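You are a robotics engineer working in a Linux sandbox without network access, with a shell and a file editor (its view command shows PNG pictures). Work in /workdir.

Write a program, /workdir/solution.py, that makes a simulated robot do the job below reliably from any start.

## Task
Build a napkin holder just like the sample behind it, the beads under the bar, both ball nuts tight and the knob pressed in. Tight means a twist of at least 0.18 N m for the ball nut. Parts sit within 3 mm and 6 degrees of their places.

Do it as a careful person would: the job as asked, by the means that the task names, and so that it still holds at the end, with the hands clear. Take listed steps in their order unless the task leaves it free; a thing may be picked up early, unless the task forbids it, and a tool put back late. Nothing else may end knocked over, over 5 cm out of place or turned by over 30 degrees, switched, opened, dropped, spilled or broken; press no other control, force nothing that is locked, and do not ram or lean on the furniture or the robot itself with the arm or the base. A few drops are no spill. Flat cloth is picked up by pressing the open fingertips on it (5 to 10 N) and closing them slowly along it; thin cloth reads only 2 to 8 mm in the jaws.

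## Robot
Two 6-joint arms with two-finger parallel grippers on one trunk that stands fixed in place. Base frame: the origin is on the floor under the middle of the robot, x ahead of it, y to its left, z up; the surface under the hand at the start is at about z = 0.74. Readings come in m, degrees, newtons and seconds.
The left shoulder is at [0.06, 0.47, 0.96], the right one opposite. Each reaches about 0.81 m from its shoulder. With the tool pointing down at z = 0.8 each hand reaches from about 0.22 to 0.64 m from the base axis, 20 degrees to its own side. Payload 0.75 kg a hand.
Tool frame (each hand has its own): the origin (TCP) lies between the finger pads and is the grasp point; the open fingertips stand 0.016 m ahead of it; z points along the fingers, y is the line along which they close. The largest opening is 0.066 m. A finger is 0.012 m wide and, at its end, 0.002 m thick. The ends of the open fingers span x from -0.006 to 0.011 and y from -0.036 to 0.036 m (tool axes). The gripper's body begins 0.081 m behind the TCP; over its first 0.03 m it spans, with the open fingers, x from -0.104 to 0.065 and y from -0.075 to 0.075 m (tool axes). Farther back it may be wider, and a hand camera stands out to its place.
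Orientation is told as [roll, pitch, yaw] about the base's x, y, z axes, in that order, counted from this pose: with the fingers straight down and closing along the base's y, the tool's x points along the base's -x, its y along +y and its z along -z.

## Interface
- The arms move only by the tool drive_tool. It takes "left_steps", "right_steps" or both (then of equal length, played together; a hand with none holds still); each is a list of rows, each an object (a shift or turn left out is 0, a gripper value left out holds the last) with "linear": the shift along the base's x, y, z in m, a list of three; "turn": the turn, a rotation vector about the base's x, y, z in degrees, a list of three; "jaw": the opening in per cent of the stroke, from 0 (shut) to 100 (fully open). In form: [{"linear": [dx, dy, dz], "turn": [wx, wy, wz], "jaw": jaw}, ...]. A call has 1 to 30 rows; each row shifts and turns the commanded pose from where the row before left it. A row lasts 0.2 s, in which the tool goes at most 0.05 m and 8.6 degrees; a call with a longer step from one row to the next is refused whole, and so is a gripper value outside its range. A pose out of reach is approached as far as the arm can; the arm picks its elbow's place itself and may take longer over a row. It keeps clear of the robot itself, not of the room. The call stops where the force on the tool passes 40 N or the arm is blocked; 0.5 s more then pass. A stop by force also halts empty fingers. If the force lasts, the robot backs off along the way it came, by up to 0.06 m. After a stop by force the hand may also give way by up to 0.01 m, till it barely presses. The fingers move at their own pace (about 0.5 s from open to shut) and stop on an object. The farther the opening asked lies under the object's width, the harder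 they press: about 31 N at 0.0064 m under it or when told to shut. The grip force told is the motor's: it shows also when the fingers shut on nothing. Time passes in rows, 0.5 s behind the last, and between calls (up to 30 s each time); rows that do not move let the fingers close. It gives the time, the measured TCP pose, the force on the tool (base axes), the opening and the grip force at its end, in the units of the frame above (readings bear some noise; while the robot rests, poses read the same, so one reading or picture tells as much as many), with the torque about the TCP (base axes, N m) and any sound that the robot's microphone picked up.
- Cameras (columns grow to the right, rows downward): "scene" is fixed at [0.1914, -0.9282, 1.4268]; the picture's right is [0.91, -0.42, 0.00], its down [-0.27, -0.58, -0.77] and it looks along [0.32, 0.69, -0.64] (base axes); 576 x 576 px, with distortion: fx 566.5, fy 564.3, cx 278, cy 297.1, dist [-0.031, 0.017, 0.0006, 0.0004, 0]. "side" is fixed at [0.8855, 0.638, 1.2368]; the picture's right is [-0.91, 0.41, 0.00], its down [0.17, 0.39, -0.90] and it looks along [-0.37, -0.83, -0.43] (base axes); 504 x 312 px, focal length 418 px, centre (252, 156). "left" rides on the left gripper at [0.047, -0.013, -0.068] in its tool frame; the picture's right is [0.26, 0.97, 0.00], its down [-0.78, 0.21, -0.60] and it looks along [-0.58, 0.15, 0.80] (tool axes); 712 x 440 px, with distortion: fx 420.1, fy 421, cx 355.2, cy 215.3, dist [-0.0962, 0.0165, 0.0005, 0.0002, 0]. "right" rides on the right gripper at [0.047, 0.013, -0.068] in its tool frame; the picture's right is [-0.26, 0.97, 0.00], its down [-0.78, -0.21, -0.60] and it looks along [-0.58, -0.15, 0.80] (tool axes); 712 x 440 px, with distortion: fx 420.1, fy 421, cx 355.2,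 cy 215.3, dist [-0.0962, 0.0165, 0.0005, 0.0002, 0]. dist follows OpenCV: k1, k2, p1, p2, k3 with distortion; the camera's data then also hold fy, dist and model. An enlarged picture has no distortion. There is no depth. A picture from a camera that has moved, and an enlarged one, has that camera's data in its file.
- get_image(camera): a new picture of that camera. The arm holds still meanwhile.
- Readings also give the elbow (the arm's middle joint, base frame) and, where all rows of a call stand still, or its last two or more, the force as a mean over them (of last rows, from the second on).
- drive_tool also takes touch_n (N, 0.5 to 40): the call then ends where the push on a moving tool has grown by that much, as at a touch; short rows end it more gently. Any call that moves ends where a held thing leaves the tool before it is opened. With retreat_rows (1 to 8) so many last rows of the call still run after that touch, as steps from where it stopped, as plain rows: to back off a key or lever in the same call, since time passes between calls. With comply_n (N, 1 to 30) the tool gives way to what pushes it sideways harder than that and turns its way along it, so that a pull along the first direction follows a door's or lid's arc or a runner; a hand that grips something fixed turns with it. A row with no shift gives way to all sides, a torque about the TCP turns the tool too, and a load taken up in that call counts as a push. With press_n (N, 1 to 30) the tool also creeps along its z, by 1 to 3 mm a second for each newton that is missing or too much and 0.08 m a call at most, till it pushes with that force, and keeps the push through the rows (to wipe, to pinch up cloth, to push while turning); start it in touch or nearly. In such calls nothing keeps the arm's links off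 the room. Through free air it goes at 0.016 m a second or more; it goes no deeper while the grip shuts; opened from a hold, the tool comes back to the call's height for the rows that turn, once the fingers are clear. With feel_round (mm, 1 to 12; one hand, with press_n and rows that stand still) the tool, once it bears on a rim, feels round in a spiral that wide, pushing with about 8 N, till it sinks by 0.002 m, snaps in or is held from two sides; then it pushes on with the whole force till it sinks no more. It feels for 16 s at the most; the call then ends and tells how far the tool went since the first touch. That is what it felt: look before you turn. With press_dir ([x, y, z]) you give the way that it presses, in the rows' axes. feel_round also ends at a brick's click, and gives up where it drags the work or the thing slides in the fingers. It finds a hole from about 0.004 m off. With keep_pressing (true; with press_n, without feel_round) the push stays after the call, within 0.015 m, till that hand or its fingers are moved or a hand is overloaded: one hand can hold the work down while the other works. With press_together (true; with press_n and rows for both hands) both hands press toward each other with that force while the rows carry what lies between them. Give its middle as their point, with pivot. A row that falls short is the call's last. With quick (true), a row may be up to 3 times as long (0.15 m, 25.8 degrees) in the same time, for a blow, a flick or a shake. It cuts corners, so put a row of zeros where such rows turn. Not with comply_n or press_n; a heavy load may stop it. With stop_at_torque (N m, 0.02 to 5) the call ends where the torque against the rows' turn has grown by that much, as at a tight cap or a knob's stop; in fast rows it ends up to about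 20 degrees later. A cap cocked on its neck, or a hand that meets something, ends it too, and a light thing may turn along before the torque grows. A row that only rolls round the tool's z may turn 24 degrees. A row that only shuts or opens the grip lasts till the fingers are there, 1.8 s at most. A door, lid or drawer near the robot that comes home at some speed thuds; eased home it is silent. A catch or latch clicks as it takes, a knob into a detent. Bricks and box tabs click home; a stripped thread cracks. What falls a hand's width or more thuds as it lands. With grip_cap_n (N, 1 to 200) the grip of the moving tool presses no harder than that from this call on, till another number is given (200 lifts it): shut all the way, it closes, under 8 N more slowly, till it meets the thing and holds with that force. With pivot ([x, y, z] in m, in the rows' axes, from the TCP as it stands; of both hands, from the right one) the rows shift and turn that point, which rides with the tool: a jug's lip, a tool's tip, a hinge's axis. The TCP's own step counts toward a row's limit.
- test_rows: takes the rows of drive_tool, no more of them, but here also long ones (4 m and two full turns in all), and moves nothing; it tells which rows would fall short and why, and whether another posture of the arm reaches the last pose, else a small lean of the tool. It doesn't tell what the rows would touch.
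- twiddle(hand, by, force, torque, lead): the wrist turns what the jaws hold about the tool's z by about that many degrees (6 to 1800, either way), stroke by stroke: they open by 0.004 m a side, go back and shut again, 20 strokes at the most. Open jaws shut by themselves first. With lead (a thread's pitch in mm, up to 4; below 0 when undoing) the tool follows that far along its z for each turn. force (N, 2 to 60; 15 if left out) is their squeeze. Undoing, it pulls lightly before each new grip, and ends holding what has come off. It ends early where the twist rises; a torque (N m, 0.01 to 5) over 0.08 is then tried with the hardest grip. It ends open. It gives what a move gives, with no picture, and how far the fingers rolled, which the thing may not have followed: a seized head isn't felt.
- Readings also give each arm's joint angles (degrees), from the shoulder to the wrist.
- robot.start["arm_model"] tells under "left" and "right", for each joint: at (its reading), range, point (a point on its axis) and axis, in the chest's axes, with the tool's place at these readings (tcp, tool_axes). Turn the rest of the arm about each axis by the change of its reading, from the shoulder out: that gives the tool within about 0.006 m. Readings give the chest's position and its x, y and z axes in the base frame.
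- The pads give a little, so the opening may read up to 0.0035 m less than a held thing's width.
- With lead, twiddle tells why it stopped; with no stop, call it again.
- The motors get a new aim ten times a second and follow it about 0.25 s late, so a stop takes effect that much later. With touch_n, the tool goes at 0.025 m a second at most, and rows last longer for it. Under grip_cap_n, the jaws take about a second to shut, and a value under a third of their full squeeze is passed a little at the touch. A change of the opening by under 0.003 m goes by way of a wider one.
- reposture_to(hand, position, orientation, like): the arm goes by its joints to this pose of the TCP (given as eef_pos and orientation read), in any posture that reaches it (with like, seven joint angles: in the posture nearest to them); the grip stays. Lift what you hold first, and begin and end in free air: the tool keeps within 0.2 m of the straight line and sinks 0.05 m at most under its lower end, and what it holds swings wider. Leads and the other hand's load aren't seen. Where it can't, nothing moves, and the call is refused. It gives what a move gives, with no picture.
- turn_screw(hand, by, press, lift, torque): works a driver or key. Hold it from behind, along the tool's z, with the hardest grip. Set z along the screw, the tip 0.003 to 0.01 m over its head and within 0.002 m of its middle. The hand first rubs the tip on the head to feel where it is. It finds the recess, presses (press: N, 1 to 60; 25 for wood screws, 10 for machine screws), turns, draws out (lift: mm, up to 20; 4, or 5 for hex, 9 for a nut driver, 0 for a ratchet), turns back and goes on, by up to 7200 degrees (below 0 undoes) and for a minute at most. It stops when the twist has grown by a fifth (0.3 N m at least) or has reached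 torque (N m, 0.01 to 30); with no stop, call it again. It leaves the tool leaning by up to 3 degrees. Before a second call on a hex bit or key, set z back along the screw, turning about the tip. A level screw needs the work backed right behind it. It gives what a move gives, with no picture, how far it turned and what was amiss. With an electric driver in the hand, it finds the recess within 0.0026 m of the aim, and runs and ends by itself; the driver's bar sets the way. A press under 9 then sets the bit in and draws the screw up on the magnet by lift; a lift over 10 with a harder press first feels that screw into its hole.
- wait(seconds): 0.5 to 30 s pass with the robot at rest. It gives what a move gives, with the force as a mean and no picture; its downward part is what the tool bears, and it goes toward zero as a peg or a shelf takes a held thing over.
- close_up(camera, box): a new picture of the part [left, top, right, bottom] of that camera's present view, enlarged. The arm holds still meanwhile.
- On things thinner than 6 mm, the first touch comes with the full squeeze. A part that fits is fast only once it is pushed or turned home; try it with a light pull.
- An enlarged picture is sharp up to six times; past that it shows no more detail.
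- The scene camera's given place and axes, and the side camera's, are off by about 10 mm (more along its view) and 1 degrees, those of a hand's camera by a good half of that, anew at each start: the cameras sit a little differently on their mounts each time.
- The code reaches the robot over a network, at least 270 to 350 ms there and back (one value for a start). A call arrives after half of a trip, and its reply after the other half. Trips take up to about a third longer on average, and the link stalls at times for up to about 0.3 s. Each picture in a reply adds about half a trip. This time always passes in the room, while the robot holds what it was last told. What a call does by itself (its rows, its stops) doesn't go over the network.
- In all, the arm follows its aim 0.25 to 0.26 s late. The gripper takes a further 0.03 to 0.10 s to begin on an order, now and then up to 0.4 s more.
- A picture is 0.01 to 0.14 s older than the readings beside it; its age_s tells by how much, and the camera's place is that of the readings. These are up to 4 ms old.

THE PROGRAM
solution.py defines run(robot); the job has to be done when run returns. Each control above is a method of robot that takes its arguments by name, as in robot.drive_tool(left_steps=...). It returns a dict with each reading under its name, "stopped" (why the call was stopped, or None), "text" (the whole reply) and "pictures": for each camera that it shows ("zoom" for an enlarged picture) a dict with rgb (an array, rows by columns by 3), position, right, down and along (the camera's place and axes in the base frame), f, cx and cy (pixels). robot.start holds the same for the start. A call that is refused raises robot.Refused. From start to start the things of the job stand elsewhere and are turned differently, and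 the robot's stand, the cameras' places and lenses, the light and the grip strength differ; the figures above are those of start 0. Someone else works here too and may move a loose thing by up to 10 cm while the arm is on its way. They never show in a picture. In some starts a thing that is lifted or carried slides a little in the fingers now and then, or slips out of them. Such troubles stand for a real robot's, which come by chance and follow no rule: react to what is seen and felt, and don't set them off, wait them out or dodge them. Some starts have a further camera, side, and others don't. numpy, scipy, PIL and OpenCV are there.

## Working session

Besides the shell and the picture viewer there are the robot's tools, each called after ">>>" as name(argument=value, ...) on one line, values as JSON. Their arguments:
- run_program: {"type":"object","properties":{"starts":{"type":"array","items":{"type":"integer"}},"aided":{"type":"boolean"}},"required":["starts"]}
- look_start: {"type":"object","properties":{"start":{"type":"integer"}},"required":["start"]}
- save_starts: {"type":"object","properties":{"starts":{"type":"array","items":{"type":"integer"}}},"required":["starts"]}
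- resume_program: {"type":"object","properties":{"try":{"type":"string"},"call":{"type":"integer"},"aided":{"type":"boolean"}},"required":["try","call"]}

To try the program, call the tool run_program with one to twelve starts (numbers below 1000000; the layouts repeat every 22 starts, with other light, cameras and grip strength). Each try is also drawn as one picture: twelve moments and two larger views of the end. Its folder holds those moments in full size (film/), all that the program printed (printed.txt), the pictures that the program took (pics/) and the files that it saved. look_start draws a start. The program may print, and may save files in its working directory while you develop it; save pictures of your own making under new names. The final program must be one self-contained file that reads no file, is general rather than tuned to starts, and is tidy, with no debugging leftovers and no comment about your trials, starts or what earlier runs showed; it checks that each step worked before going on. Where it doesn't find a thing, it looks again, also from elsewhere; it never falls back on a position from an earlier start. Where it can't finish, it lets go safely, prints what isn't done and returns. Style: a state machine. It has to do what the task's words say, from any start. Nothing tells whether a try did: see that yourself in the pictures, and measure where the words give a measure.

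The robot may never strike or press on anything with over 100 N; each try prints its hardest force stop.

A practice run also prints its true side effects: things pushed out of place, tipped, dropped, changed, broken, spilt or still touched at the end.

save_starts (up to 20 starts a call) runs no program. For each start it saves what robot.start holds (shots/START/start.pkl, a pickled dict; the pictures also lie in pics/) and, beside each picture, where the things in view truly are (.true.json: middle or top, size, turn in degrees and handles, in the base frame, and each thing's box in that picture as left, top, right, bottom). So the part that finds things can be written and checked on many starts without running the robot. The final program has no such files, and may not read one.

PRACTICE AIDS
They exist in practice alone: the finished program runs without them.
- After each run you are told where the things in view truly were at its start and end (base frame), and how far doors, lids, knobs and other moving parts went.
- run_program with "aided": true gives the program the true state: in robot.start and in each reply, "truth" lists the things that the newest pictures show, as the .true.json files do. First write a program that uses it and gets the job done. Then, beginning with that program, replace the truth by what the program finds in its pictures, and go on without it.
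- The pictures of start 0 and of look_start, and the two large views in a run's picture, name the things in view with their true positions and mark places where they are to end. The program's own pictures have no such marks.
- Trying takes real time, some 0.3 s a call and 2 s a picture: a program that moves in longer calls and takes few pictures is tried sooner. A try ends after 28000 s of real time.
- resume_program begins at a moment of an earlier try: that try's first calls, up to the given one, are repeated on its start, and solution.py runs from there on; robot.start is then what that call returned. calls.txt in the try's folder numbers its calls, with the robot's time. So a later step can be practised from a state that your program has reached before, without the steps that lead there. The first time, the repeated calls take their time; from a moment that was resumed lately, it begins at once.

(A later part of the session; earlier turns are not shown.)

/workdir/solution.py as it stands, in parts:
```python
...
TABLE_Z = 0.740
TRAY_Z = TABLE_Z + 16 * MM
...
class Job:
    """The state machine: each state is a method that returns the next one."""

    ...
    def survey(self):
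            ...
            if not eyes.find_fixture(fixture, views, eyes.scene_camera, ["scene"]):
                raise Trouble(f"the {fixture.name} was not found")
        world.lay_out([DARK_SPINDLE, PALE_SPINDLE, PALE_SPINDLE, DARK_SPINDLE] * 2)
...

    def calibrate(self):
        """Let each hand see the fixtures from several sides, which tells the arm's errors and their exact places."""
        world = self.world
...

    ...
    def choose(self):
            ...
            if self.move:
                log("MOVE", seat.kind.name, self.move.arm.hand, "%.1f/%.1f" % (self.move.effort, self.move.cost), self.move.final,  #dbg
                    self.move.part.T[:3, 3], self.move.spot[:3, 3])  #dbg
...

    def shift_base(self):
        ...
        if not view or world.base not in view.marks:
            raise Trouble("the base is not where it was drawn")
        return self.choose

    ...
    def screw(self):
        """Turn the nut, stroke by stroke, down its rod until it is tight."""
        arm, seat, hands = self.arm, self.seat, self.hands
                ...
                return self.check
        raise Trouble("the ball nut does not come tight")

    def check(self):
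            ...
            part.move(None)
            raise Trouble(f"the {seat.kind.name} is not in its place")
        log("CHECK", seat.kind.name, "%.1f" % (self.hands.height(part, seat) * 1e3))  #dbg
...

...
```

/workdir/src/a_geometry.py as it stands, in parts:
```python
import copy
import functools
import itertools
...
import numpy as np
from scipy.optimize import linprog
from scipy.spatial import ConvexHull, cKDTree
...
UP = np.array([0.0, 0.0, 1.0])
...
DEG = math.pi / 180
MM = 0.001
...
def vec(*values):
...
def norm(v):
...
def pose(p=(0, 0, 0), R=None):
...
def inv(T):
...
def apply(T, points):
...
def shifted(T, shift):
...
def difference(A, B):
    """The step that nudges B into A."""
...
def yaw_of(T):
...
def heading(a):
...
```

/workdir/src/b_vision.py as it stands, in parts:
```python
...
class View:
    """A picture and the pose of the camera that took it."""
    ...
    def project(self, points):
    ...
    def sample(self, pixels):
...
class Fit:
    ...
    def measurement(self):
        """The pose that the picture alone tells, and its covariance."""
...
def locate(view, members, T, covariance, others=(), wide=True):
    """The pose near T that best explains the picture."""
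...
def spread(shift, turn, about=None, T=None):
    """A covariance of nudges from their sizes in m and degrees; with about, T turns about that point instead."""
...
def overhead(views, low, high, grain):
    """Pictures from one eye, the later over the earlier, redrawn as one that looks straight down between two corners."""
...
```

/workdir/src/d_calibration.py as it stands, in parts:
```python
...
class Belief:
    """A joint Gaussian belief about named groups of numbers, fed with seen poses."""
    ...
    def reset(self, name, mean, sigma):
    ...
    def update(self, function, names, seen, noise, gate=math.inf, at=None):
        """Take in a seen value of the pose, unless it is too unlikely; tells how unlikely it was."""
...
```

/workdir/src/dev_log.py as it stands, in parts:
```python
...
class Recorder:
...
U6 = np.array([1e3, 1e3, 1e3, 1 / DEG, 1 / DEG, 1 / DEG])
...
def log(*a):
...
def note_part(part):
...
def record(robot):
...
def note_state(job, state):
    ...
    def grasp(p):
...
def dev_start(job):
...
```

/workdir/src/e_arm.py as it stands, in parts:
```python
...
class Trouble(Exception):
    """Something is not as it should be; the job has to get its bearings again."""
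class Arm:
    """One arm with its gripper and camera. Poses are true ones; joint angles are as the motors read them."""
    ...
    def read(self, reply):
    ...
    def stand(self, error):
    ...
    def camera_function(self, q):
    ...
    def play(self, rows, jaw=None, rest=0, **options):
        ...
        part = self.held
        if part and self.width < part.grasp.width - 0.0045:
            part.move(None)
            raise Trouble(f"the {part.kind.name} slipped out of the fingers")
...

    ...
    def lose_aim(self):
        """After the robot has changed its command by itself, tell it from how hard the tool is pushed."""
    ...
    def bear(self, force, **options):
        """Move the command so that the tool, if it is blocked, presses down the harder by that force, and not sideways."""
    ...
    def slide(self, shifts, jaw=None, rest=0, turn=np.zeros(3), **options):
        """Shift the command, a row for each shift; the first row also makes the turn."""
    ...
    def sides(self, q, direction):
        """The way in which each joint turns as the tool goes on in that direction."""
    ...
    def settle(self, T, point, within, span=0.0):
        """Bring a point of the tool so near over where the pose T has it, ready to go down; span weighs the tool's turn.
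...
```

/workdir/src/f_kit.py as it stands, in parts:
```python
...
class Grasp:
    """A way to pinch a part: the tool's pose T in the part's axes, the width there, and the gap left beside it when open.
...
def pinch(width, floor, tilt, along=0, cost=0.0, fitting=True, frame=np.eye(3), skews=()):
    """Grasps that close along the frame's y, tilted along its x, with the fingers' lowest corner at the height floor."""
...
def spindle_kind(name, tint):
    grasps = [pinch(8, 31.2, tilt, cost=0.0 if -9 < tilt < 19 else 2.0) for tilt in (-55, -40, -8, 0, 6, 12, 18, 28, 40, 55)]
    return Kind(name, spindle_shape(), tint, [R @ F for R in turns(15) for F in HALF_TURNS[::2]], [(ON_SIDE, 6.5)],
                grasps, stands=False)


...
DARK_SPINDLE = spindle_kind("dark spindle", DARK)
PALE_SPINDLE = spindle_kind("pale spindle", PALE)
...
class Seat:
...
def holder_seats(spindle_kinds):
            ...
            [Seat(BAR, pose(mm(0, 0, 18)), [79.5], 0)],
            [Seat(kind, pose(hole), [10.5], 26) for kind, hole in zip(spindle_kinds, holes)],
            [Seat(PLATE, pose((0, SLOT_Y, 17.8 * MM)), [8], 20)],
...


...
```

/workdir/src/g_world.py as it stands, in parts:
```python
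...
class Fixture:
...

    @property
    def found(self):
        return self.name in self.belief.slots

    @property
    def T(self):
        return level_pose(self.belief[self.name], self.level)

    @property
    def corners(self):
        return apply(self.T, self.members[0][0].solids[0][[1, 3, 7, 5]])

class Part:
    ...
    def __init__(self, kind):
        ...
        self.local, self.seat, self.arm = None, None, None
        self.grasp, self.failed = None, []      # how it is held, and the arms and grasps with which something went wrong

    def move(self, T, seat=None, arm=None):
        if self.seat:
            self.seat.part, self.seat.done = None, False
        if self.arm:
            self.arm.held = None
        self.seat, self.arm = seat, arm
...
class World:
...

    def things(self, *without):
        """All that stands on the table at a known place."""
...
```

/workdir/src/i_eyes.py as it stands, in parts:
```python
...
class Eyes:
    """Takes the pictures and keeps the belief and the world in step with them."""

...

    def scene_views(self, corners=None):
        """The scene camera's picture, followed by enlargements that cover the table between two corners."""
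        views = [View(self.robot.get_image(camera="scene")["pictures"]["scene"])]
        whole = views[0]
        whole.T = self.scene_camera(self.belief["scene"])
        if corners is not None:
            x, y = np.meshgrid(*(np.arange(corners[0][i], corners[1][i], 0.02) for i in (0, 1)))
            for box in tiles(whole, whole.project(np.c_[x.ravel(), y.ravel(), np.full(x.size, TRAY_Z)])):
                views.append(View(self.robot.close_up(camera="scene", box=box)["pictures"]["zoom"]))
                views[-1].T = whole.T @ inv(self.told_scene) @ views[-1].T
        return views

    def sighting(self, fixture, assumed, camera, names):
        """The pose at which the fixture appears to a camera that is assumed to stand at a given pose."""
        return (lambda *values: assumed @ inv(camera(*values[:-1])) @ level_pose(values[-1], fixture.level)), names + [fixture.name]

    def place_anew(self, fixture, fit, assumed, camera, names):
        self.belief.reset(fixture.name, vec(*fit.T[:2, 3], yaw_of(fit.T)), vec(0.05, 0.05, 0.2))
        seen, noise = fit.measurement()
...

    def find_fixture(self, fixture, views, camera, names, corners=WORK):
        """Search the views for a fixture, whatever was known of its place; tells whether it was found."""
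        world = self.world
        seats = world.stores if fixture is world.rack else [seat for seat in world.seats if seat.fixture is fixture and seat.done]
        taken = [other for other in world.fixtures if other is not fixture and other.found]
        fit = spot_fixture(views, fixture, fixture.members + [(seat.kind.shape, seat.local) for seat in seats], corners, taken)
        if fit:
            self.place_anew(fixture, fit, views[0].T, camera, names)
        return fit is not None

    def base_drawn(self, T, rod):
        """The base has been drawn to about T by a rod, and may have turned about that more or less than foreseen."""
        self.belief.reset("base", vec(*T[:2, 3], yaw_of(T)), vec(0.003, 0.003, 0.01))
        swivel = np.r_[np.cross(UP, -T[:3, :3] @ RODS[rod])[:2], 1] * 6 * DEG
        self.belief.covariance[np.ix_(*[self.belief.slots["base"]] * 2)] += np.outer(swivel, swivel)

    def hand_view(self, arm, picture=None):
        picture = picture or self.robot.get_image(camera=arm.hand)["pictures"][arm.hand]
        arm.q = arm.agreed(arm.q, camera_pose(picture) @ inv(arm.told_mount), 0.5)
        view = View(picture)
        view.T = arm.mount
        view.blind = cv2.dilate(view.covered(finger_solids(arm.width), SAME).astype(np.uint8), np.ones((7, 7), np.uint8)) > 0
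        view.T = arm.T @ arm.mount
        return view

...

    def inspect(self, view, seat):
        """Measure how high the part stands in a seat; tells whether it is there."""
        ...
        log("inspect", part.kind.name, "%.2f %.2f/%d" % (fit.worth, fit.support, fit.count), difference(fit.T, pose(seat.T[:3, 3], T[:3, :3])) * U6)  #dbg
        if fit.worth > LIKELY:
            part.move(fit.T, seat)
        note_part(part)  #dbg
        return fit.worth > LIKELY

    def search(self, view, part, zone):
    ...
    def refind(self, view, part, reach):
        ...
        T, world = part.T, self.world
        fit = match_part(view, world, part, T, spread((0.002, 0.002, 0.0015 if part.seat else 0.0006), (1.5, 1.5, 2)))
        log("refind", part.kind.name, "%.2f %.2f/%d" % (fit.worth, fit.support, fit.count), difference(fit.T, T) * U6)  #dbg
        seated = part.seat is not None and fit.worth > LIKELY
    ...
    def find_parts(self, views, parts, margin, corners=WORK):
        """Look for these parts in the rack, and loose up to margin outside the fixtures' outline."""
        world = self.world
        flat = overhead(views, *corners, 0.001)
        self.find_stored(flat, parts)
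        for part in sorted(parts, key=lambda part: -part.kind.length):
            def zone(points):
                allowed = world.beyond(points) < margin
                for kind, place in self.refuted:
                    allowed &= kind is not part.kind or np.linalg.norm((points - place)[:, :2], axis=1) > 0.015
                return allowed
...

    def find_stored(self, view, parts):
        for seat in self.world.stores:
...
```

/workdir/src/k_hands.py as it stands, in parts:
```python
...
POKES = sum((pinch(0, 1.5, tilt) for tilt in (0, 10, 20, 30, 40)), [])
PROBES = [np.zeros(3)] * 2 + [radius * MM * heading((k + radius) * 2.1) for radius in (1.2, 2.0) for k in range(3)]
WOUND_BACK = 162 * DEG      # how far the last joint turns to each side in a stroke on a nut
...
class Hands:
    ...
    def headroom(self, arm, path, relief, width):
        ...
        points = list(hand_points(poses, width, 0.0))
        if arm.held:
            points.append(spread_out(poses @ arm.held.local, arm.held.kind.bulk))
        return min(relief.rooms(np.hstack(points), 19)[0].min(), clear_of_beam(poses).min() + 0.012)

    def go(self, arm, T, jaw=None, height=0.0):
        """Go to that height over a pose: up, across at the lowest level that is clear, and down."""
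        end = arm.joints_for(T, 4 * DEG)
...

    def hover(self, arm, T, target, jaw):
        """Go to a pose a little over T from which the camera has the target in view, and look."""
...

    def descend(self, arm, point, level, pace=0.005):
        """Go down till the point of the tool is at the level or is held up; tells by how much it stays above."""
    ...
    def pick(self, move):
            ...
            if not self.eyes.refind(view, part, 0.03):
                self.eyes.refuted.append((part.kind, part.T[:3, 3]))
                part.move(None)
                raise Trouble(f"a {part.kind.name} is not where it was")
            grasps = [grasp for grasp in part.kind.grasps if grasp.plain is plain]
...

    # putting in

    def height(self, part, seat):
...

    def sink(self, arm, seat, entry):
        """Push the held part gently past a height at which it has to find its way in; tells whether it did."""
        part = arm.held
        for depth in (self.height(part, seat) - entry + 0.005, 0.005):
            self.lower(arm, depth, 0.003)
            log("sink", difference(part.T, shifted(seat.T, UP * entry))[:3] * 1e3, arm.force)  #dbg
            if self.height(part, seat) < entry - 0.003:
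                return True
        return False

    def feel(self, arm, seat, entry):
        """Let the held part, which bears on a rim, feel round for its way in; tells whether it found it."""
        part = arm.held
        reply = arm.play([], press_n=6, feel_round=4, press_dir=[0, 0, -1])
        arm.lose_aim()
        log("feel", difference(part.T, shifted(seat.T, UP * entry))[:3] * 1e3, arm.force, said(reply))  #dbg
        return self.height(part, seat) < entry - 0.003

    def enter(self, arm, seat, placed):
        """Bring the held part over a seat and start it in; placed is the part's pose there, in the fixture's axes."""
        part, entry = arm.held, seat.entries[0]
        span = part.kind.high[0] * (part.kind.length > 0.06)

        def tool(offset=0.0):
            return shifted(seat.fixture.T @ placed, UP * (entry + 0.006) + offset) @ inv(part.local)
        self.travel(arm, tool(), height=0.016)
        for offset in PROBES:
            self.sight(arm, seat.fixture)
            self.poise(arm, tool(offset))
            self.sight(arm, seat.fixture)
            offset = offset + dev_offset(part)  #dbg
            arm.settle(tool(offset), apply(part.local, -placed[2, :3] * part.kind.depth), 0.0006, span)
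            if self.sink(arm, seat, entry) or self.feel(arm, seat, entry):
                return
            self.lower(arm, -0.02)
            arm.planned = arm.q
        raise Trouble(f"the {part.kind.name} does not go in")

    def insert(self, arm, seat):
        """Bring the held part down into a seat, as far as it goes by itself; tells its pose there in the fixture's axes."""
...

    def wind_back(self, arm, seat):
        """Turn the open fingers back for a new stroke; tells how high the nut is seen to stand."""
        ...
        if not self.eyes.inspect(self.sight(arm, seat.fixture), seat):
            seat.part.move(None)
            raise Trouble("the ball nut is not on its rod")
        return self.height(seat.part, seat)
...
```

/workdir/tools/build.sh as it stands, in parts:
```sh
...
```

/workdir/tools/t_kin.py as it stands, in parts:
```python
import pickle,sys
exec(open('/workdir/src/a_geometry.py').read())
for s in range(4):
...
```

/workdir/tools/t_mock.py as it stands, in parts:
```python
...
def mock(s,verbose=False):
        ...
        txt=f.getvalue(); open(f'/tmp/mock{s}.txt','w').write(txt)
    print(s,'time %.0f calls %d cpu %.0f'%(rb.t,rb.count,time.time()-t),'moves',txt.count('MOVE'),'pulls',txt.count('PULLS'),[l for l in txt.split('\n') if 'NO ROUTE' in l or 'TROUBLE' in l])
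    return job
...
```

View /workdir/view/out.png

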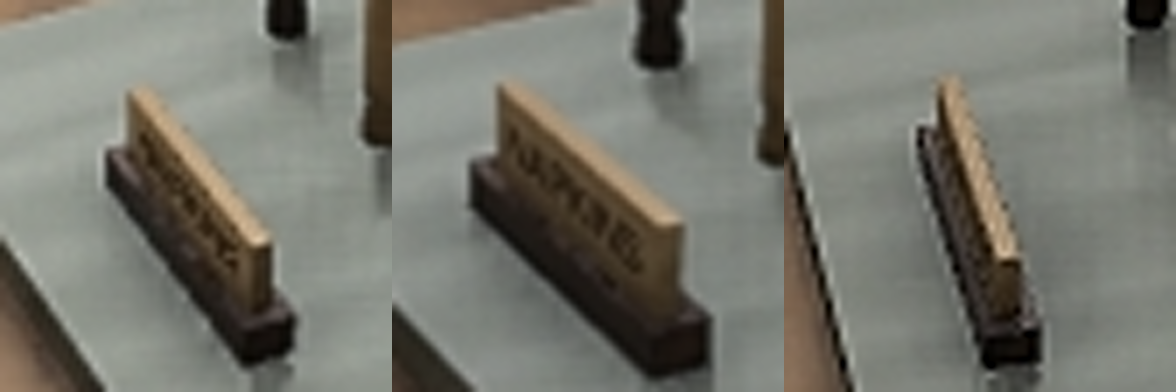

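```bash
cd /workdir/tools; cat ed.py; python3 - <<'E'
from ed import sub, between
sub('a_geometry.py','from scipy.optimize import linprog','from scipy.linalg import block_diag\nfrom scipy.optimize import linprog')
sub('f_kit.py','''    grasps = [pinch(8, 31.2, tilt, cost=0.0 if -9 < tilt < 19 else 2.0) for tilt in (-55, -40, -8, 0, 6, 12, 18, 28, 40, 55)]
''','''    grasps = [pinch(13, floor, tilt, cost=cost + 1.5 * (tilt < -9)) for floor, cost in ((-3, 0.0), (7, 0.3), (22.5, 1.2))
              for tilt in (-55, -40, -8, 0, 6, 12, 18, 28, 40, 55)]
''')
sub('f_kit.py','[10.5], 26)','[10.5], 14)')
sub('e_arm.py','''        if part and self.width < part.grasp.width - 0.0045:
            part.move(None)''','''        if part and self.width < 0.002:
            part.lose()''')
sub('g_world.py','''        self.grasp, self.failed = None, []      # how it is held, and the arms and grasps with which something went wrong
''','''        self.grasp, self.failed = None, []      # how it is held, and the arms and grasps with which something went wrong
        self.last_seen = None

    def lose(self):
        self.last_seen = self.T[:3, 3]
        self.move(None)
''')
sub('i_eyes.py','''        fit = match_part(view, world, part, T, spread((0.002, 0.002, 0.0015 if part.seat else 0.0006), (1.5, 1.5, 2)))
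''','''        fit = match_part(view, world, part, T, spread((0.002, 0.002, 0.0005), (0.7, 0.7, 1) if part.seat else (1.5, 1.5, 2)))
''')
between('k_hands.py','    def sink(self','    def insert(self','''    def sink(self, arm, seat, entry):
        """Let the held part gently down past a height at which it has to find its way in; tells whether it did."""
        part, borne = arm.held, 0.0
        for _ in range(5):
            over = self.height(part, seat) - entry
            if over < -0.0035 or arm.force[2] > 6 or borne > 5:
                break
            if over > 0.001:
                self.lower(arm, over + 0.0035, 0.003)
            else:
                borne += 2.5
                arm.bear(2.5, rest=1)
            log("sink", difference(part.T, shifted(seat.T, UP * entry))[:3] * 1e3, arm.force, borne)  #dbg
        return self.height(part, seat) < entry - 0.003

    def enter(self, arm, seat, placed):
        """Bring the held part over a seat and start it in; placed is the part's pose there, in the fixture's axes.

        Where it comes to bear on the rim, it is lifted and tried again, a little to one side after another."""
        part, entry, drift = arm.held, seat.entries[0], np.zeros(3)
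        span, foot = part.kind.high[0] * (part.kind.length > 0.06), -placed[2, :3] * part.kind.depth

        def tool(offset=0.0):
            return shifted(seat.fixture.T @ placed, UP * (entry + 0.006) + offset) @ inv(part.local)
        self.travel(arm, tool(), height=0.016)
        self.sight(arm, seat.fixture)
        for probe in PROBES:
            self.poise(arm, tool(probe - drift))
            self.sight(arm, seat.fixture)
            arm.settle(tool(probe - drift), apply(part.local, foot), 0.0006, span)
            if self.sink(arm, seat, entry):
                return
            drift += 0.4 * (apply(part.T, foot) - seat.T[:3, 3] - probe) * vec(1, 1, 0)
            drift *= min(1.0, 0.001 / norm(drift))
            self.rise(arm, 0.012)
        raise Trouble(f"the {part.kind.name} does not go in")

''')
sub('k_hands.py','''    def descend(self''','''    def rise(self, arm, height):
        """Go straight up by that height, however far the command had been ahead of the tool."""
        level = arm.T[2, 3] + height
        for _ in range(3):
            if arm.T[2, 3] < level - 0.004:
                self.lower(arm, arm.T[2, 3] - level - 0.006)
        arm.lose_aim()

    def descend(self''')
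sub('k_hands.py','PROBES = [np.zeros(3)] * 2 + [radius * MM * heading((k + radius) * 2.1) for radius in (1.2, 2.0) for k in range(3)]',
 'PROBES = [np.zeros(3)] * 3 + [radius * MM * heading((k + radius) * 2.1) for radius in (1.1, 1.6, 2.2) for k in range(3)]')
sub('k_hands.py','''        if arm.held:
            self.eyes.check_hold(view, arm)
        return view
''','''        if arm.held:
            self.eyes.check_hold(view, arm)
            if arm.width < arm.held.grasp.width - 0.0036:
                raise Trouble(f"the {arm.held.kind.name} has slid in the fingers")
        return view
''')
sub('k_hands.py','''                self.eyes.refuted.append((part.kind, part.T[:3, 3]))
                part.move(None)
''','''                self.eyes.refuted.append((part.kind, part.T[:3, 3]))
                part.lose()
''')
sub('k_hands.py','''            seat.part.move(None)
''','''            seat.part.lose()
''')
E
cat t_plan.py; sed -n 1,60p ../src/d_calibration.py
```

```text
def sub(path, old, new):
    path='/workdir/src/'+path; s=open(path).read(); assert s.count(old)==1, (path, s.count(old), old); open(path,'w').write(s.replace(old,new))
def between(path, start, end, new):
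    path='/workdir/src/'+path; s=open(path).read(); assert s.count(start)==1,(path,s.count(start),start); a=s.index(start); b=s.index(end,a+1) if end else len(s); open(path,'w').write(s[:a]+new+s[b:])
from t_replay import *
import pickle
def cached(s):
    rb=Replay(f'014_start{s}'); B=Belief(); arms=[Arm(rb,B,h) for h in('left','right')]; W=World(B); E=Eyes(rb,B,W)
    B.mean,B.covariance,B.slots,parts=pickle.load(open(f'/workdir/exp/world{s}.pkl','rb'))
    W.lay_out([DARK_SPINDLE,PALE_SPINDLE,PALE_SPINDLE,DARK_SPINDLE]*2)
    for p,(T,i) in zip(W.parts,parts): p.move(T,None if i is None else W.stores[i])
    return W,B,arms
def tilt(T): return math.degrees(math.acos(min(1,-T[2,2])))
if __name__=='__main__':
  for s in map(int,sys.argv[1:]):
    W,B,arms=cached(s); P=Planner(W,arms); t=time.time()
    u=P.unhandiness(W.base.T[None])[0]; pulls=P.pulls(); old=W.base.T
    if pulls: T=pulls[-1][1]; B.mean[B.slots['base']]=T[0,3],T[1,3],yaw_of(T)
    print('\n==',s,'unhandy %.1f -> %.1f'%(u,P.unhandiness(W.base.T[None])[0]),''.join(str(r) for r,_ in pulls),difference(W.base.T,old)*U6,'rods',P.distances(apply(W.base.T,RODS)).ravel(),'%.1fs'%(time.time()-t))
    n=0
    for stage in W.stages:
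        out=[]
        for seat in sorted(stage,key=lambda seat:-norm(seat.T[:3,3]-W.rack.T[:3,3])):
            for k in range(3):
                if seat.part: seat.done=True; out.append('parked'); break
                m=P.route(seat)
                if not m: out.append('NONE'); break
                out.append('%s%.0f/%.0f(t%.0f)%s'%(m.arm.hand[0].upper(),m.effort,m.cost,tilt(m.taking),'' if m.final else '>'+('sock' if m.seat else '%.2f,%.2f,%.0f'%(*m.spot[:2,3],math.degrees(math.acos(min(1,abs(m.spot[2,2]))))))))
                n+=1
                m.part.move(m.seat.T if m.seat else Relief(W.things(m.part)).lay(m.part.kind,m.spot),m.seat)
                if m.final: seat.done=True; break
        print('  ',stage[0].kind.name,*out)
    print('   moves',n,'%.1fs'%(time.time()-t))


# ---------------------------------------------------------------- calibration


class Belief:
    """A joint Gaussian belief about named groups of numbers, fed with seen poses."""

    def __init__(self):
        self.mean, self.covariance, self.slots = np.zeros(0), np.zeros((0, 0)), {}

    def __getitem__(self, name):
        return self.mean[self.slots[name]]

    def reset(self, name, mean, sigma):
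        if name not in self.slots:
            self.slots[name] = np.arange(len(mean)) + len(self.mean)
            self.mean = np.pad(self.mean, (0, len(mean)))
            self.covariance = np.pad(self.covariance, (0, len(mean)))
        slot = self.slots[name]
        self.mean[slot] = mean
        self.covariance[slot] = self.covariance[:, slot] = 0
        self.loosen(name, sigma)

    def loosen(self, name, sigma):
        self.covariance[self.slots[name], self.slots[name]] += np.square(sigma)

    def linearise(self, function, names, at=None):
        """A pose as a function of the named groups: its value, and how it is nudged by each number of the belief."""
        values = (self.mean if at is None else at).copy()
        T = function(*(values[self.slots[name]] for name in names))
        J = np.zeros((6, len(values)))
        for i in np.concatenate([self.slots[name] for name in names]):
            values[i] += 1e-5
            other = function(*(values[self.slots[name]] for name in names))
            values[i] -= 1e-5
            turn = other[:3, :3] @ T[:3, :3].T
            J[:, i] = np.r_[other[:3, 3] - T[:3, 3], turn[2, 1], turn[0, 2], turn[1, 0]] / 1e-5
        return T, J

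    def predict(self, function, names):
        T, J = self.linearise(function, names)
        return T, J @ self.covariance @ J.T

    def update(self, function, names, seen, noise, gate=math.inf, at=None):
        """Take in a seen value of the pose, unless it is too unlikely; tells how unlikely it was."""
        around = self.mean if at is None else at
        for _ in range(2 if at is None else 1):
            T, J = self.linearise(function, names, around)
            miss = difference(seen, T) - J @ (self.mean - around)
            S = np.linalg.inv(J @ self.covariance @ J.T + noise)
            gain = self.covariance @ J.T @ S
            around = self.mean + gain @ miss
        surprise = float(miss @ S @ miss)
        if surprise < gate:
            self.mean = around
            keep = np.eye(len(around)) - gain @ J
            self.covariance = keep @ self.covariance @ keep.T + gain @ noise @ gain.T
        return surprise
```

```bash
cd /workdir/tools; python3 - <<'E'
from ed import sub, between
sub('k_hands.py','''                self.lower(arm, arm.T[2, 3] - level - 0.006)
        arm.lose_aim()''','''                self.lower(arm, arm.T[2, 3] - level - 0.006)
        arm.planned = arm.q''')
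sub('k_hands.py','''    def hover(self''','''    def nearest(self, point):
        """The arm that has something in hand, or else the one nearer to the point."""
        return min(self.arms, key=lambda arm: (not arm.held, norm(point - arm.shoulder)))

    def hover(self''')
sub('k_hands.py','''    def wind_back(self''','''    def reach_nut(self, seat):
        """Come down with open fingers about a nut that is on its rod."""
        arm = self.nearest(seat.T[:3, 3])

        def tool():
            return self.winding(arm, seat.part.T[:3, 3] + UP * NUT.grasps[0].T[2, 3])
        self.travel(arm, tool(), NUT.grasps[0].width + 0.008, 0.04)
        self.sight(arm, seat.fixture)
        self.come_down(arm, tool(), np.zeros(3))
        return arm

    def wind_back(self''')
between('i_eyes.py','    def scene_views(self','    def sighting(self','''    def scene_views(self, corners=None):
        """The scene camera's picture, followed by enlargements that cover the table between two corners."""
        views = [View(self.robot.get_image(camera="scene")["pictures"]["scene"])]
        self.align(views)
        if corners is not None:
            x, y = np.meshgrid(*(np.arange(corners[0][i], corners[1][i], 0.02) for i in (0, 1)))
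            for box in tiles(views[0], views[0].project(np.c_[x.ravel(), y.ravel(), np.full(x.size, TRAY_Z)])):
                views.append(View(self.robot.close_up(camera="scene", box=box)["pictures"]["zoom"]))
                views[-1].T = views[0].T @ inv(self.told_scene) @ views[-1].T
        return views

    def align(self, views):
        """Give the scene camera's views the pose that it is now believed to have."""
        change = self.scene_camera(self.belief["scene"]) @ inv(views[0].T)
        for view in views:
            view.T = change @ view.T

''')
between('i_eyes.py','    def place_anew(self','    def base_drawn(self','''    def find_fixture(self, fixture, views, camera, names, corners=WORK):
        """Search the views for a fixture, whatever was known of its place; tells whether it was found."""
        taken = [other for other in self.world.fixtures if other is not fixture and other.found]
        fit = spot_fixture(views, fixture, self.world.dressed(fixture), corners, taken)
        if fit:
            self.belief.reset(fixture.name, vec(*fit.T[:2, 3], yaw_of(fit.T)), vec(0.05, 0.05, 0.2))
            seen, noise = fit.measurement()
            self.belief.update(*self.sighting(fixture, views[0].T, camera, names), seen, noise + spread(0.0005, 0.1))
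        return fit is not None

    def confirm(self, fixture, views):
        """Tells whether the scene camera's views show a fixture where it is believed to stand."""
        function, names = self.sighting(fixture, views[0].T, self.scene_camera, ["scene"])
        flat = overhead(views, *around(fixture.T[:3, 3], 0.23), 0.0015)
        fit = locate(flat, self.world.dressed(fixture), fixture.T, spread((0.004, 0.004, 0.003), (0.5, 0.5, 1.5)),
                     self.world.screens(flat, fixture.T, 0.2, fixture, *(part for part in self.world.parts if part.seat)))
        log("confirm", fixture.name, "%.2f/%d" % (fit.support, fit.count), difference(fit.T, fixture.T) * U6)  #dbg
        if fit.support < 0.55:
            return False
        self.belief.loosen(fixture.name, vec(0.001, 0.001, 0.5 * DEG))
        seen, noise = fit.measurement()
        return self.belief.update(function, names, seen, noise + spread(0.001, 0.2), 60) < 60

''')
sub('i_eyes.py','''        flat = overhead(views, *corners, 0.001)
        self.find_stored(flat, parts)
''','''        flat = overhead(views, *corners, 0.001)
        for part in [part for part in parts if part.local is not None]:
            if match_part(flat, world, part, part.T, spread((0.003, 0.003, 0.001), (0.7, 0.7, 2))).worth < 0.8 * LIKELY:
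                log("gone", part.kind.name, part.T[:3, 3])  #dbg
                part.lose()
        self.find_stored(flat, parts)
''')
sub('i_eyes.py','''        """Look for these parts in the rack, and loose up to margin outside the fixtures' outline."""''',
 '''        """Make sure of these parts, and look for the missing ones in the rack and up to margin outside the fixtures' outline."""''')
sub('i_eyes.py','''    def find_stored(self''','''    def find_seated(self, view, parts, seats):
        """Look for missing parts in these seats."""
        for seat, part in itertools.product(seats, parts):
            if not seat.part and part.local is None and part.kind is seat.kind:
                part.move(seat.T, seat)
                if not self.inspect(view, seat, 0.62):
                    part.move(None)

    def find_stored(self''')
sub('i_eyes.py','def inspect(self, view, seat):','def inspect(self, view, seat, least=LIKELY):')
sub('i_eyes.py','''        if fit.worth > LIKELY:
            part.move(fit.T, seat)
        note_part(part)  #dbg
        return fit.worth > LIKELY
''','''        if fit.worth > least:
            part.move(fit.T, seat)
        note_part(part)  #dbg
        return fit.worth > least
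''')
sub('g_world.py','''    def things(self''','''    @property
    def stage(self):
        """The seats that are to be filled next."""
        return next(([seat for seat in stage if not seat.done] for stage in self.stages if not all(seat.done for seat in stage)), [])

    def dressed(self, fixture):
        """The shapes of a fixture with the parts that sit in it; the rack's are all taken to be there until parts are known."""
        seats = [seat for seat in self.stores + self.seats if seat.fixture is fixture and (seat.part or not self.parts)]
        return fixture.members + [(seat.kind.shape, seat.local) for seat in seats]

    def things(self''')
E
cat > ../src/l_job.py <<'E'


# ---------------------------------------------------------------- the job

PATIENCE = 9        # how many troubles in a row are borne before the job is given up


class Job:
    """The state machine: each state is a method that returns the next one."""

    def __init__(self, robot):
        self.robot, self.belief = robot, Belief()
        self.arms = [Arm(robot, self.belief, hand) for hand in ("left", "right")]
        self.world = World(self.belief)
        self.eyes = Eyes(robot, self.belief, self.world)
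        self.planner = Planner(self.world, self.arms)
        self.hands = Hands(self.world, self.eyes, self.planner)
        self.move = self.seat = self.arm = None
        self.troubles = self.idle_moves = self.progress = 0

    def run(self, state):
        while state:
            try:
                note_state(self, state)  #dbg
                state = state()
            except (Trouble, self.robot.Refused) as trouble:
                print(trouble)
                log("TROUBLE", trouble)  #dbg
                self.troubles += 1
                state = None if state == self.leave else self.recover if self.troubles < PATIENCE else self.leave

    # getting one's bearings

    def survey(self):
        """Take the arms out of the way, find the fixtures and read the sample."""
        world, eyes = self.world, self.eyes
        for arm in self.arms:
            eyes.learn_mount(arm, None if self.troubles else self.robot.start["pictures"][arm.hand])
            self.hands.park(arm)
        views = eyes.scene_views(WORK if self.troubles else None)
        for fixture in (world.sample, world.rack, world.tray, world.base):
            eyes.align(views)
            if not eyes.find_fixture(fixture, views, eyes.scene_camera, ["scene"]):
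                raise Trouble(f"the {fixture.name} was not found")
        world.lay_out([DARK_SPINDLE, PALE_SPINDLE, PALE_SPINDLE, DARK_SPINDLE] * 2)
        return self.calibrate

    def calibrate(self):
        """Let each hand see the fixtures from several sides, which tells the arm's errors and their exact places."""
        world = self.world
        for arm in [arm for arm in self.arms if arm.held] or self.arms[::-1]:
            side = -math.copysign(1, arm.shoulder[1])
            own = min(world.rack, world.tray, key=lambda fixture: norm(fixture.T[:3, 3] - arm.shoulder))
            for fixture, distance, turn, slope in ((own, 0.34, 0, 15), (world.base, 0.38, 0, 25), (world.base, 0.32, 70, 20),
                                                   (world.base, 0.32, -60, 30)):
                self.hands.view(arm, fixture.T[:3, 3], distance, turn * side, slope)
        return self.choose if any(arm.held for arm in self.arms) else self.take_stock

    def take_stock(self):
        """Make sure from the scene camera of where the fixtures and the loose parts are, and find those that are not there."""
        world, eyes = self.world, self.eyes
        for arm in self.arms:
            self.hands.park(arm)
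        views = eyes.scene_views(WORK)
        for fixture in world.fixtures[:3]:
            before = fixture.T
            if not eyes.confirm(fixture, views) and eyes.find_fixture(fixture, views, eyes.scene_camera, ["scene"]):
                if norm(difference(fixture.T, before) * vec(1, 1, 1, 0.1, 0.1, 0.1)) > 0.005:
                    return self.calibrate
            eyes.align(views)
        eyes.find_parts(views, [part for part in world.parts if not part.arm and not part.done], 0.07)
        return self.choose

    def search(self):
        """Look with the hands' cameras for the parts that are needed next and are nowhere to be seen."""
        world, eyes = self.world, self.eyes
        kinds = [seat.kind for seat in world.stage]
        missing = [part for part in world.parts if part.local is None and part.kind in kinds]
        places = [part.last_seen for part in missing if part.last_seen is not None] + [world.base.T[:3, 3]]
        grid = [vec(x, y, TRAY_Z) for x in (0.3, 0.48, 0.66) for y in np.arange(-0.66, 0.45, 0.18)]
        eyes.refuted.clear()
        for place in places + sorted(grid, key=lambda point: norm(point - places[0])):
            view = self.hands.view(self.hands.nearest(place), vec(*place[:2], TRAY_Z), 0.3, (0, 50, -50)[self.troubles % 3])
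            if view:
                eyes.find_seated(view, missing, world.stage)
                eyes.find_parts([view], [part for part in missing if part.local is None], 0.2, around(place, 0.15))
            if any(part.local is not None for part in missing):
                return self.choose
        self.troubles += PATIENCE // 3
        raise Trouble(f"a {missing[0].kind.name} is nowhere to be seen")

    def recover(self):
        """Get one's bearings again after a trouble. A part in hand stays over the table, and is to be taken anew."""
        world, eyes = self.world, self.eyes
        for arm in self.arms:
            arm.planned = arm.q
        if not world.parts:
            return self.survey
        arm = self.hands.nearest(world.base.T[:3, 3])
        if not arm.held:
            return self.take_stock
        for turn in (0, 45, -45):
            view = self.hands.view(arm, world.base.T[:3, 3], 0.36, turn)
            if view and world.base in view.marks:
                arm.held.failed.append((arm, arm.held.grasp))
                arm.held.grasp = Grasp(arm.held.grasp.T, arm.held.grasp.width, fitting=False)
                return self.choose
            if view and eyes.find_fixture(world.base, [view], arm.camera_function(arm.q), arm.names, around(world.base.T[:3, 3], 0.1)):
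                return self.calibrate
        return self.take_stock

    # the work

    def choose(self):
        """Decide what to do next."""
        world, planner = self.world, self.planner
        done = sum(seat.done for seat in world.seats)
        if done > self.progress:
            self.progress, self.troubles, self.idle_moves = done, 0, 0
        self.idle_moves += 1
        if not world.stage or self.idle_moves > 40:
            return self.leave
        held = next((arm.held for arm in self.arms if arm.held), None)
        if not held and planner.pulls():
            return self.shift_base
        for seat in sorted(world.stage, key=lambda seat: (not seat.part, -norm((seat.T - world.rack.T)[:3, 3]))):
            self.seat, self.arm = seat, None
            if seat.part and seat.part.kind is seat.kind and not held:
                return self.screw if seat.kind is NUT else self.check
            self.move = None if seat.part or held and held.kind is not seat.kind else planner.route(seat)
            if self.move:
                log("MOVE", seat.kind.name, self.move.arm.hand, "%.1f/%.1f" % (self.move.effort, self.move.cost), self.move.final,  #dbg
                    self.move.part.T[:3, 3], self.move.spot[:3, 3])  #dbg
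                return self.carry if held else self.pick
        log("NO ROUTE", world.stage[0].kind.name)  #dbg
        if held:
            self.move = planner.stow(held)
            return self.carry if self.move else self.leave
        if any(part.local is None and part.kind is seat.kind for part in world.parts for seat in world.stage):
            return self.search
        return self.loosen

    def loosen(self):
        world = self.world
        world.stages.remove(next(stage for stage in world.stages if world.stage[0] in stage))
        return self.choose

    def shift_base(self):
        """Clear the way for the base, and draw it within reach."""
        world = self.world
        pulls = self.planner.pulls()
        outline = np.vstack([apply(T, BASE_AREA) for _, T in pulls])
        swept = cKDTree(outline[:, :2])
        log("PULLS", [int(r) for r, _ in pulls], difference(pulls[-1][1], world.base.T) * U6)  #dbg
        for part in world.things(*world.fixtures):
            points = apply(part.T, part.kind.bulk)
            if not part.seat and points[:, 2].min() < TABLE_Z + 0.012 and swept.query(points[:, :2])[0].min() < 0.012:
                self.move = self.planner.stow(part, lambda points: swept.query(points[..., :2])[0] > 0.03)
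                if self.move:
                    return self.pick
        rod = pulls[0][0]
        arm = self.hands.pull(rod, [T for _, T in itertools.takewhile(lambda pull: pull[0] == rod, pulls[:5])])
        view = self.hands.view(arm, world.base.T[:3, 3], 0.3, 0, 20)
        log("base", difference(world.base.T, pulls[-1][1]) * U6)  #dbg
        if not view or world.base not in view.marks:
            raise Trouble("the base is not where it was drawn")
        return self.choose

    def pick(self):
        return self.carry if self.hands.pick(self.move) else self.choose

    def carry(self):
        move = self.move
        self.arm, self.seat = move.arm, move.seat
        if not move.seat:
            self.hands.set_down(move.arm, move.spot)
            return self.choose
        if move.part.kind is NUT:
            self.hands.start_nut(move.arm, move.seat)
            return self.screw
        self.hands.put_in(move.arm, move.seat, move.final)
        return self.check if move.final else self.choose

    def screw(self):
        """Turn the nut, stroke by stroke, down its rod until it is tight."""
        seat, hands = self.seat, self.hands
        self.arm = self.arm or hands.reach_nut(seat)
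        for _ in range(16):
            hands.wind_back(self.arm, seat)
            if hands.stroke(self.arm, seat):
                return self.check
        raise Trouble("the ball nut does not come tight")

    def check(self):
        """See that the part sits all the way down in its seat, if need be from several sides."""
        seat, part, hands = self.seat, self.seat.part, self.hands
        arm = self.arm or hands.nearest(seat.T[:3, 3])
        if self.arm:
            hands.step_back(arm)
        for turn in [None] * bool(self.arm) + [0, 60, -60]:
            view = hands.sight(arm, seat.fixture) if turn is None else hands.view(arm, seat.T[:3, 3], 0.22, turn, 35)
            if view and self.eyes.inspect(view, seat):
                log("CHECK", seat.kind.name, "%.1f" % (hands.height(part, seat) * 1e3))  #dbg
                seat.done = hands.height(part, seat) < (0.0015, 0.002, 0.003, 0.003)[seat.failures] or part.kind is NUT
                return self.choose if seat.done else self.press
        part.lose()
        raise Trouble(f"the {seat.kind.name} is not in its place")

    def press(self):
        """Press home a part that stands too high, a long one on both its ends."""
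        seat, part = self.seat, self.seat.part
        if seat.failures == 3:
            print(f"the {seat.kind.name} does not go all the way down")
            return self.leave
        seat.failures += 1
        top = np.abs(part.T[2, :3]) @ part.kind.high
        for along in (-0.045, 0.045) if part.kind.length > 0.1 else (0.0,):
            self.arm = self.hands.poke(seat, apply(part.T, (along, 0, 0)) + UP * top, max(seat.push, 10))
        return self.check

    def leave(self):
        """Tell what is not done, put down what is in hand, and take the hands away."""
        undone = [seat.kind.name for seat in self.world.seats if not seat.done]
        if undone or not self.world.seats:
            print("Not done:", ", ".join(undone) or "the whole holder")
        for arm in self.arms:
            arm.planned = arm.q
            if arm.held:
                move = self.planner.stow(arm.held)
                self.hands.put_down(arm, move and move.spot)
        for arm in self.arms:
            self.hands.park(arm)


def run(robot):
    robot = record(robot)  #dbg
    job = Job(robot)
    job.run(dev_start(job))  #dbg
E
python3 - <<'E'
from ed import sub, between
sub('k_hands.py','''    # putting in
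''','''    def put_down(self, arm, spot):
        """Get rid of the held part gently: over the spot if it can be reached, else right where the hand is."""
        if spot is not None:
            with contextlib.suppress(Trouble):
                self.travel(arm, self.letting_go(arm, spot, 0.022), height=0.04)
        part = arm.held
        if part:
            arm.slide([-UP * 0.008] * math.ceil((part.T[2, 3] - TABLE_Z) / 0.008), touch_n=4)
            self.let_go(arm, part.T)

    # putting in
''')
sub('a_geometry.py','import copy\n','import contextlib\nimport copy\n')
E
cat t_mock.py | head -60; cd ..; echo > exp/empty.py; tools/build.sh exp/empty.py
```

```text
# runs the job on a perfect robot without pictures: finds slips of the pen, unreachable poses and missing routes
from t_plan import *
import types,io
from lib import _LOG
class Mock:
    class Refused(Exception): pass
    def __init__(s,start):
        s.start=start; s.last=dict(start); s.t=0; s.count=0; s.job=None; s.cmd={}; s.w={'left':.066,'right':.066}
    def note(s,*a): pass
    def drive_tool(s,left_steps=None,right_steps=None,**kw):
        h='left' if left_steps else 'right'; rows=left_steps or right_steps; arm=s.job.arms[h=='right']; K=arm.kinematics
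        assert 1<=len(rows)<=30
        T=s.cmd.setdefault(h,s.cmd0[h])
        for r in rows:
            st=np.r_[r.get('linear',[0,0,0]),np.array(r.get('turn',[0,0,0]))*DEG]
            assert norm(st[:3])<=.05 and (norm(st[3:])<=8.6*DEG or (norm(st[:3])==0 and norm(st[3:])<=24*DEG)),st
            T=nudged(T,st)
            if np.isnan(K.inverse(T)).any(): print('OUT OF REACH',s.count)
            if 'jaw' in r:
                w=r['jaw']/100*.066
                if w==0: w=s.object(arm)
                s.w[h]=w
        s.cmd[h]=T; aim=K.inverse(T); q=aim+arm.sag(aim); q=aim+arm.sag(q)
        s.t+=len(rows)*.2+.9; s.count+=1; _LOG['t']=s.t
        Tq=K.forward(q); a=np.zeros(7); a[[0,1,3,4,5,6]]=q/DEG*K.signs
        s.last.update({h+'_joint angles':a,h+'_eef_pos':Tq[:3,3],h+'_orientation':Rotation.from_matrix(Tq[:3,:3]@TOOL_DOWN).as_euler('xyz',degrees=True),h+'_gripper_width':s.w[h],'stopped':None,'time':s.t})
        return {k:v for k,v in s.last.items() if k.startswith(('left','right','stopped','time'))}
    def object(s,arm):
        import inspect
        names=[f.function for f in inspect.stack(0)]
        return .005 if 'pull' in names else 0 if 'poke' in names else (arm.held.grasp.width if arm.held else s.job.move.grasp.width)-.0015
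def mock(s,verbose=False):
    rb=Mock(Replay(f'014_start{s}').start); job=Job(rb); rb.job=job; W=job.world; B=job.belief; E=job.eyes
    rb.cmd0={a.hand:a.kinematics.forward(a.aim) for a in job.arms}
    B.mean,B.covariance,B.slots,parts=pickle.load(open(f'/workdir/exp/world{s}.pkl','rb'))
    W.lay_out([DARK_SPINDLE,PALE_SPINDLE,PALE_SPINDLE,DARK_SPINDLE]*2)
    for p,(T,i) in zip(W.parts,parts): p.move(T,None if i is None else W.stores[i])
    def look(arm): rb.t+=.8; return types.SimpleNamespace(marks=W.fixtures)
    def refind(v,p,r):
        if p.seat: p.move(pose(p.seat.T[:3,3],p.T[:3,:3]),p.seat)
        return True
    E.look=look; E.refind=refind; E.check_hold=lambda v,a:True; E.find_parts=lambda *a:None; E.scene_views=lambda *a:None
    def screw(arm,seat): job.hands.put_in(arm,seat,True)
    job.hands.screw=screw
    _LOG['file']=f=io.StringIO(); _LOG['robot']=rb
    globals()['note_state']=lambda job,state:log('STATE',state.__name__)
    import lib; lib.note_state=globals()['note_state']
    t=time.time()
    try: job.run(job.calibrate)
    finally:
        txt=f.getvalue(); open(f'/tmp/mock{s}.txt','w').write(txt)
    print(s,'time %.0f calls %d cpu %.0f'%(rb.t,rb.count,time.time()-t),'moves',txt.count('MOVE'),'pulls',txt.count('PULLS'),[l for l in txt.split('\n') if 'NO ROUTE' in l or 'TROUBLE' in l])
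    return job
if __name__=='__main__':
    for s in map(int,sys.argv[1:]): mock(s)
```

```bash
cd /workdir/tools; python3 - <<'E'
from ed import sub, between
sub('l_job.py','''        arm = self.hands.nearest(world.base.T[:3, 3])
        if not arm.held:
            return self.take_stock
        for turn in (0, 45, -45):
            view = self.hands.view(arm, world.base.T[:3, 3], 0.36, turn)
            if view and world.base in view.marks:''','''        fixture = self.seat.fixture if self.seat else world.base
        arm = self.hands.nearest(fixture.T[:3, 3])
        if not arm.held:
            return self.take_stock
        for turn in (0, 45, -45):
            view = self.hands.view(arm, fixture.T[:3, 3], 0.36, turn)
            if view and fixture in view.marks:''')
sub('l_job.py','''eyes.find_fixture(world.base, [view], arm.camera_function(arm.q), arm.names, around(world.base.T[:3, 3], 0.1)):''','''eyes.find_fixture(fixture, [view], arm.camera_function(arm.q), arm.names, around(fixture.T[:3, 3], 0.1)):''')
sub('l_job.py','''        if any(part.local is None and part.kind is seat.kind for part in world.parts for seat in world.stage):
            return self.search
''','')
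sub('l_job.py','''        if not held and planner.pulls():
''','''        if not held and world.missing:
            return self.search
        if not held and planner.pulls():
''')
sub('l_job.py','''        kinds = [seat.kind for seat in world.stage]
        missing = [part for part in world.parts if part.local is None and part.kind in kinds]
''','''        missing = world.missing
''')
sub('g_world.py','''    def dressed(self''','''    @property
    def missing(self):
        """The parts for those seats whose places are not known."""
        return [part for part in self.parts if part.local is None and any(seat.kind is part.kind for seat in self.stage)]

    def dressed(self''')
s=open('t_mock.py').read()
s=s.replace("SimpleNamespace(marks=W.fixtures)","SimpleNamespace(marks=W.fixtures,missed=[])")
s=s.replace("""    def screw(arm,seat): job.hands.put_in(arm,seat,True)
    job.hands.screw=screw
""","""    def inspect_(v,seat,least=0): seat.part.move(pose(seat.T[:3,3],seat.part.T[:3,:3]),seat); return True
    E.inspect=inspect_; E.confirm=lambda *a:True; E.align=lambda *a:None
    job.hands.stroke=lambda arm,seat:True; job.hands.push=lambda *a:None
""")
s=s.replace("s.start=start;","s.start=start; start=dict(start); start.update({h+k:np.zeros(3) for h in('left','right') for k in('_force','_moment')});")
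open('t_mock.py','w').write(s)
E
(python3 t_mock.py 0 1 2 3 4 5 6 7 8 9 10 > /tmp/m1.txt 2>&1 &  python3 t_mock.py 11 12 13 14 15 16 17 18 19 20 21 > /tmp/m2.txt 2>&1; wait); cat /tmp/m1.txt /tmp/m2.txt | cut -c1-260
```

```text
Traceback (most recent call last):
  File "/workdir/tools/t_mock.py", line 56, in <module>
    for s in map(int,sys.argv[1:]): mock(s)
                                    ~~~~^^^
  File "/workdir/tools/t_mock.py", line 33, in mock
    rb=Mock(Replay(f'014_start{s}').start); job=Job(rb); rb.job=job; W=job.world; B=job.belief; E=job.eyes
            ~~~~~~^^^^^^^^^^^^^^^^^
  File "/workdir/tools/t_replay.py", line 5, in __init__
    s.L=load(run); s.start=dict(s.L[0][2]); s.start['pictures']={c:dec(p) for c,p in s.start['pictures'].items()}
        ~~~~^^^^^
  File "/workdir/tools/logs.py", line 3, in load
    f=open(f'/workdir/runs/{run}/log.pkl','rb'); out=[]
FileNotFoundError: [Errno 2] No such file or directory: '/workdir/runs/014_start0/log.pkl'
11 time 1043 calls 386 cpu 12 moves 22 pulls 4 []
12 time 830 calls 315 cpu 7 moves 20 pulls 1 ['[203] NO ROUTE name plate', '[254] NO ROUTE collar']
OUT OF REACH 160
13 time 969 calls 368 cpu 10 moves 22 pulls 3 []
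14 time 813 calls 316 cpu 8 moves 19 pulls 2 ['[269] NO ROUTE collar']
15 time 1016 calls 367 cpu 8 moves 23 pulls 1 []
16 time 861 calls 332 cpu 6 moves 22 pulls 0 []
17 time 825 calls 317 cpu 6 moves 20 pulls 1 ['[270] NO ROUTE collar']
18 time 853 calls 334 cpu 6 moves 22 pulls 0 []
19 time 889 calls 344 cpu 7 moves 22 pulls 1 ['[296] NO ROUTE collar']
20 time 860 calls 334 cpu 6 moves 22 pulls 0 []
21 time 813 calls 318 cpu 5 moves 21 pulls 0 []
```

```bash
cd /workdir; tools/build.sh exp/empty.py
```

```text
(no output)
```

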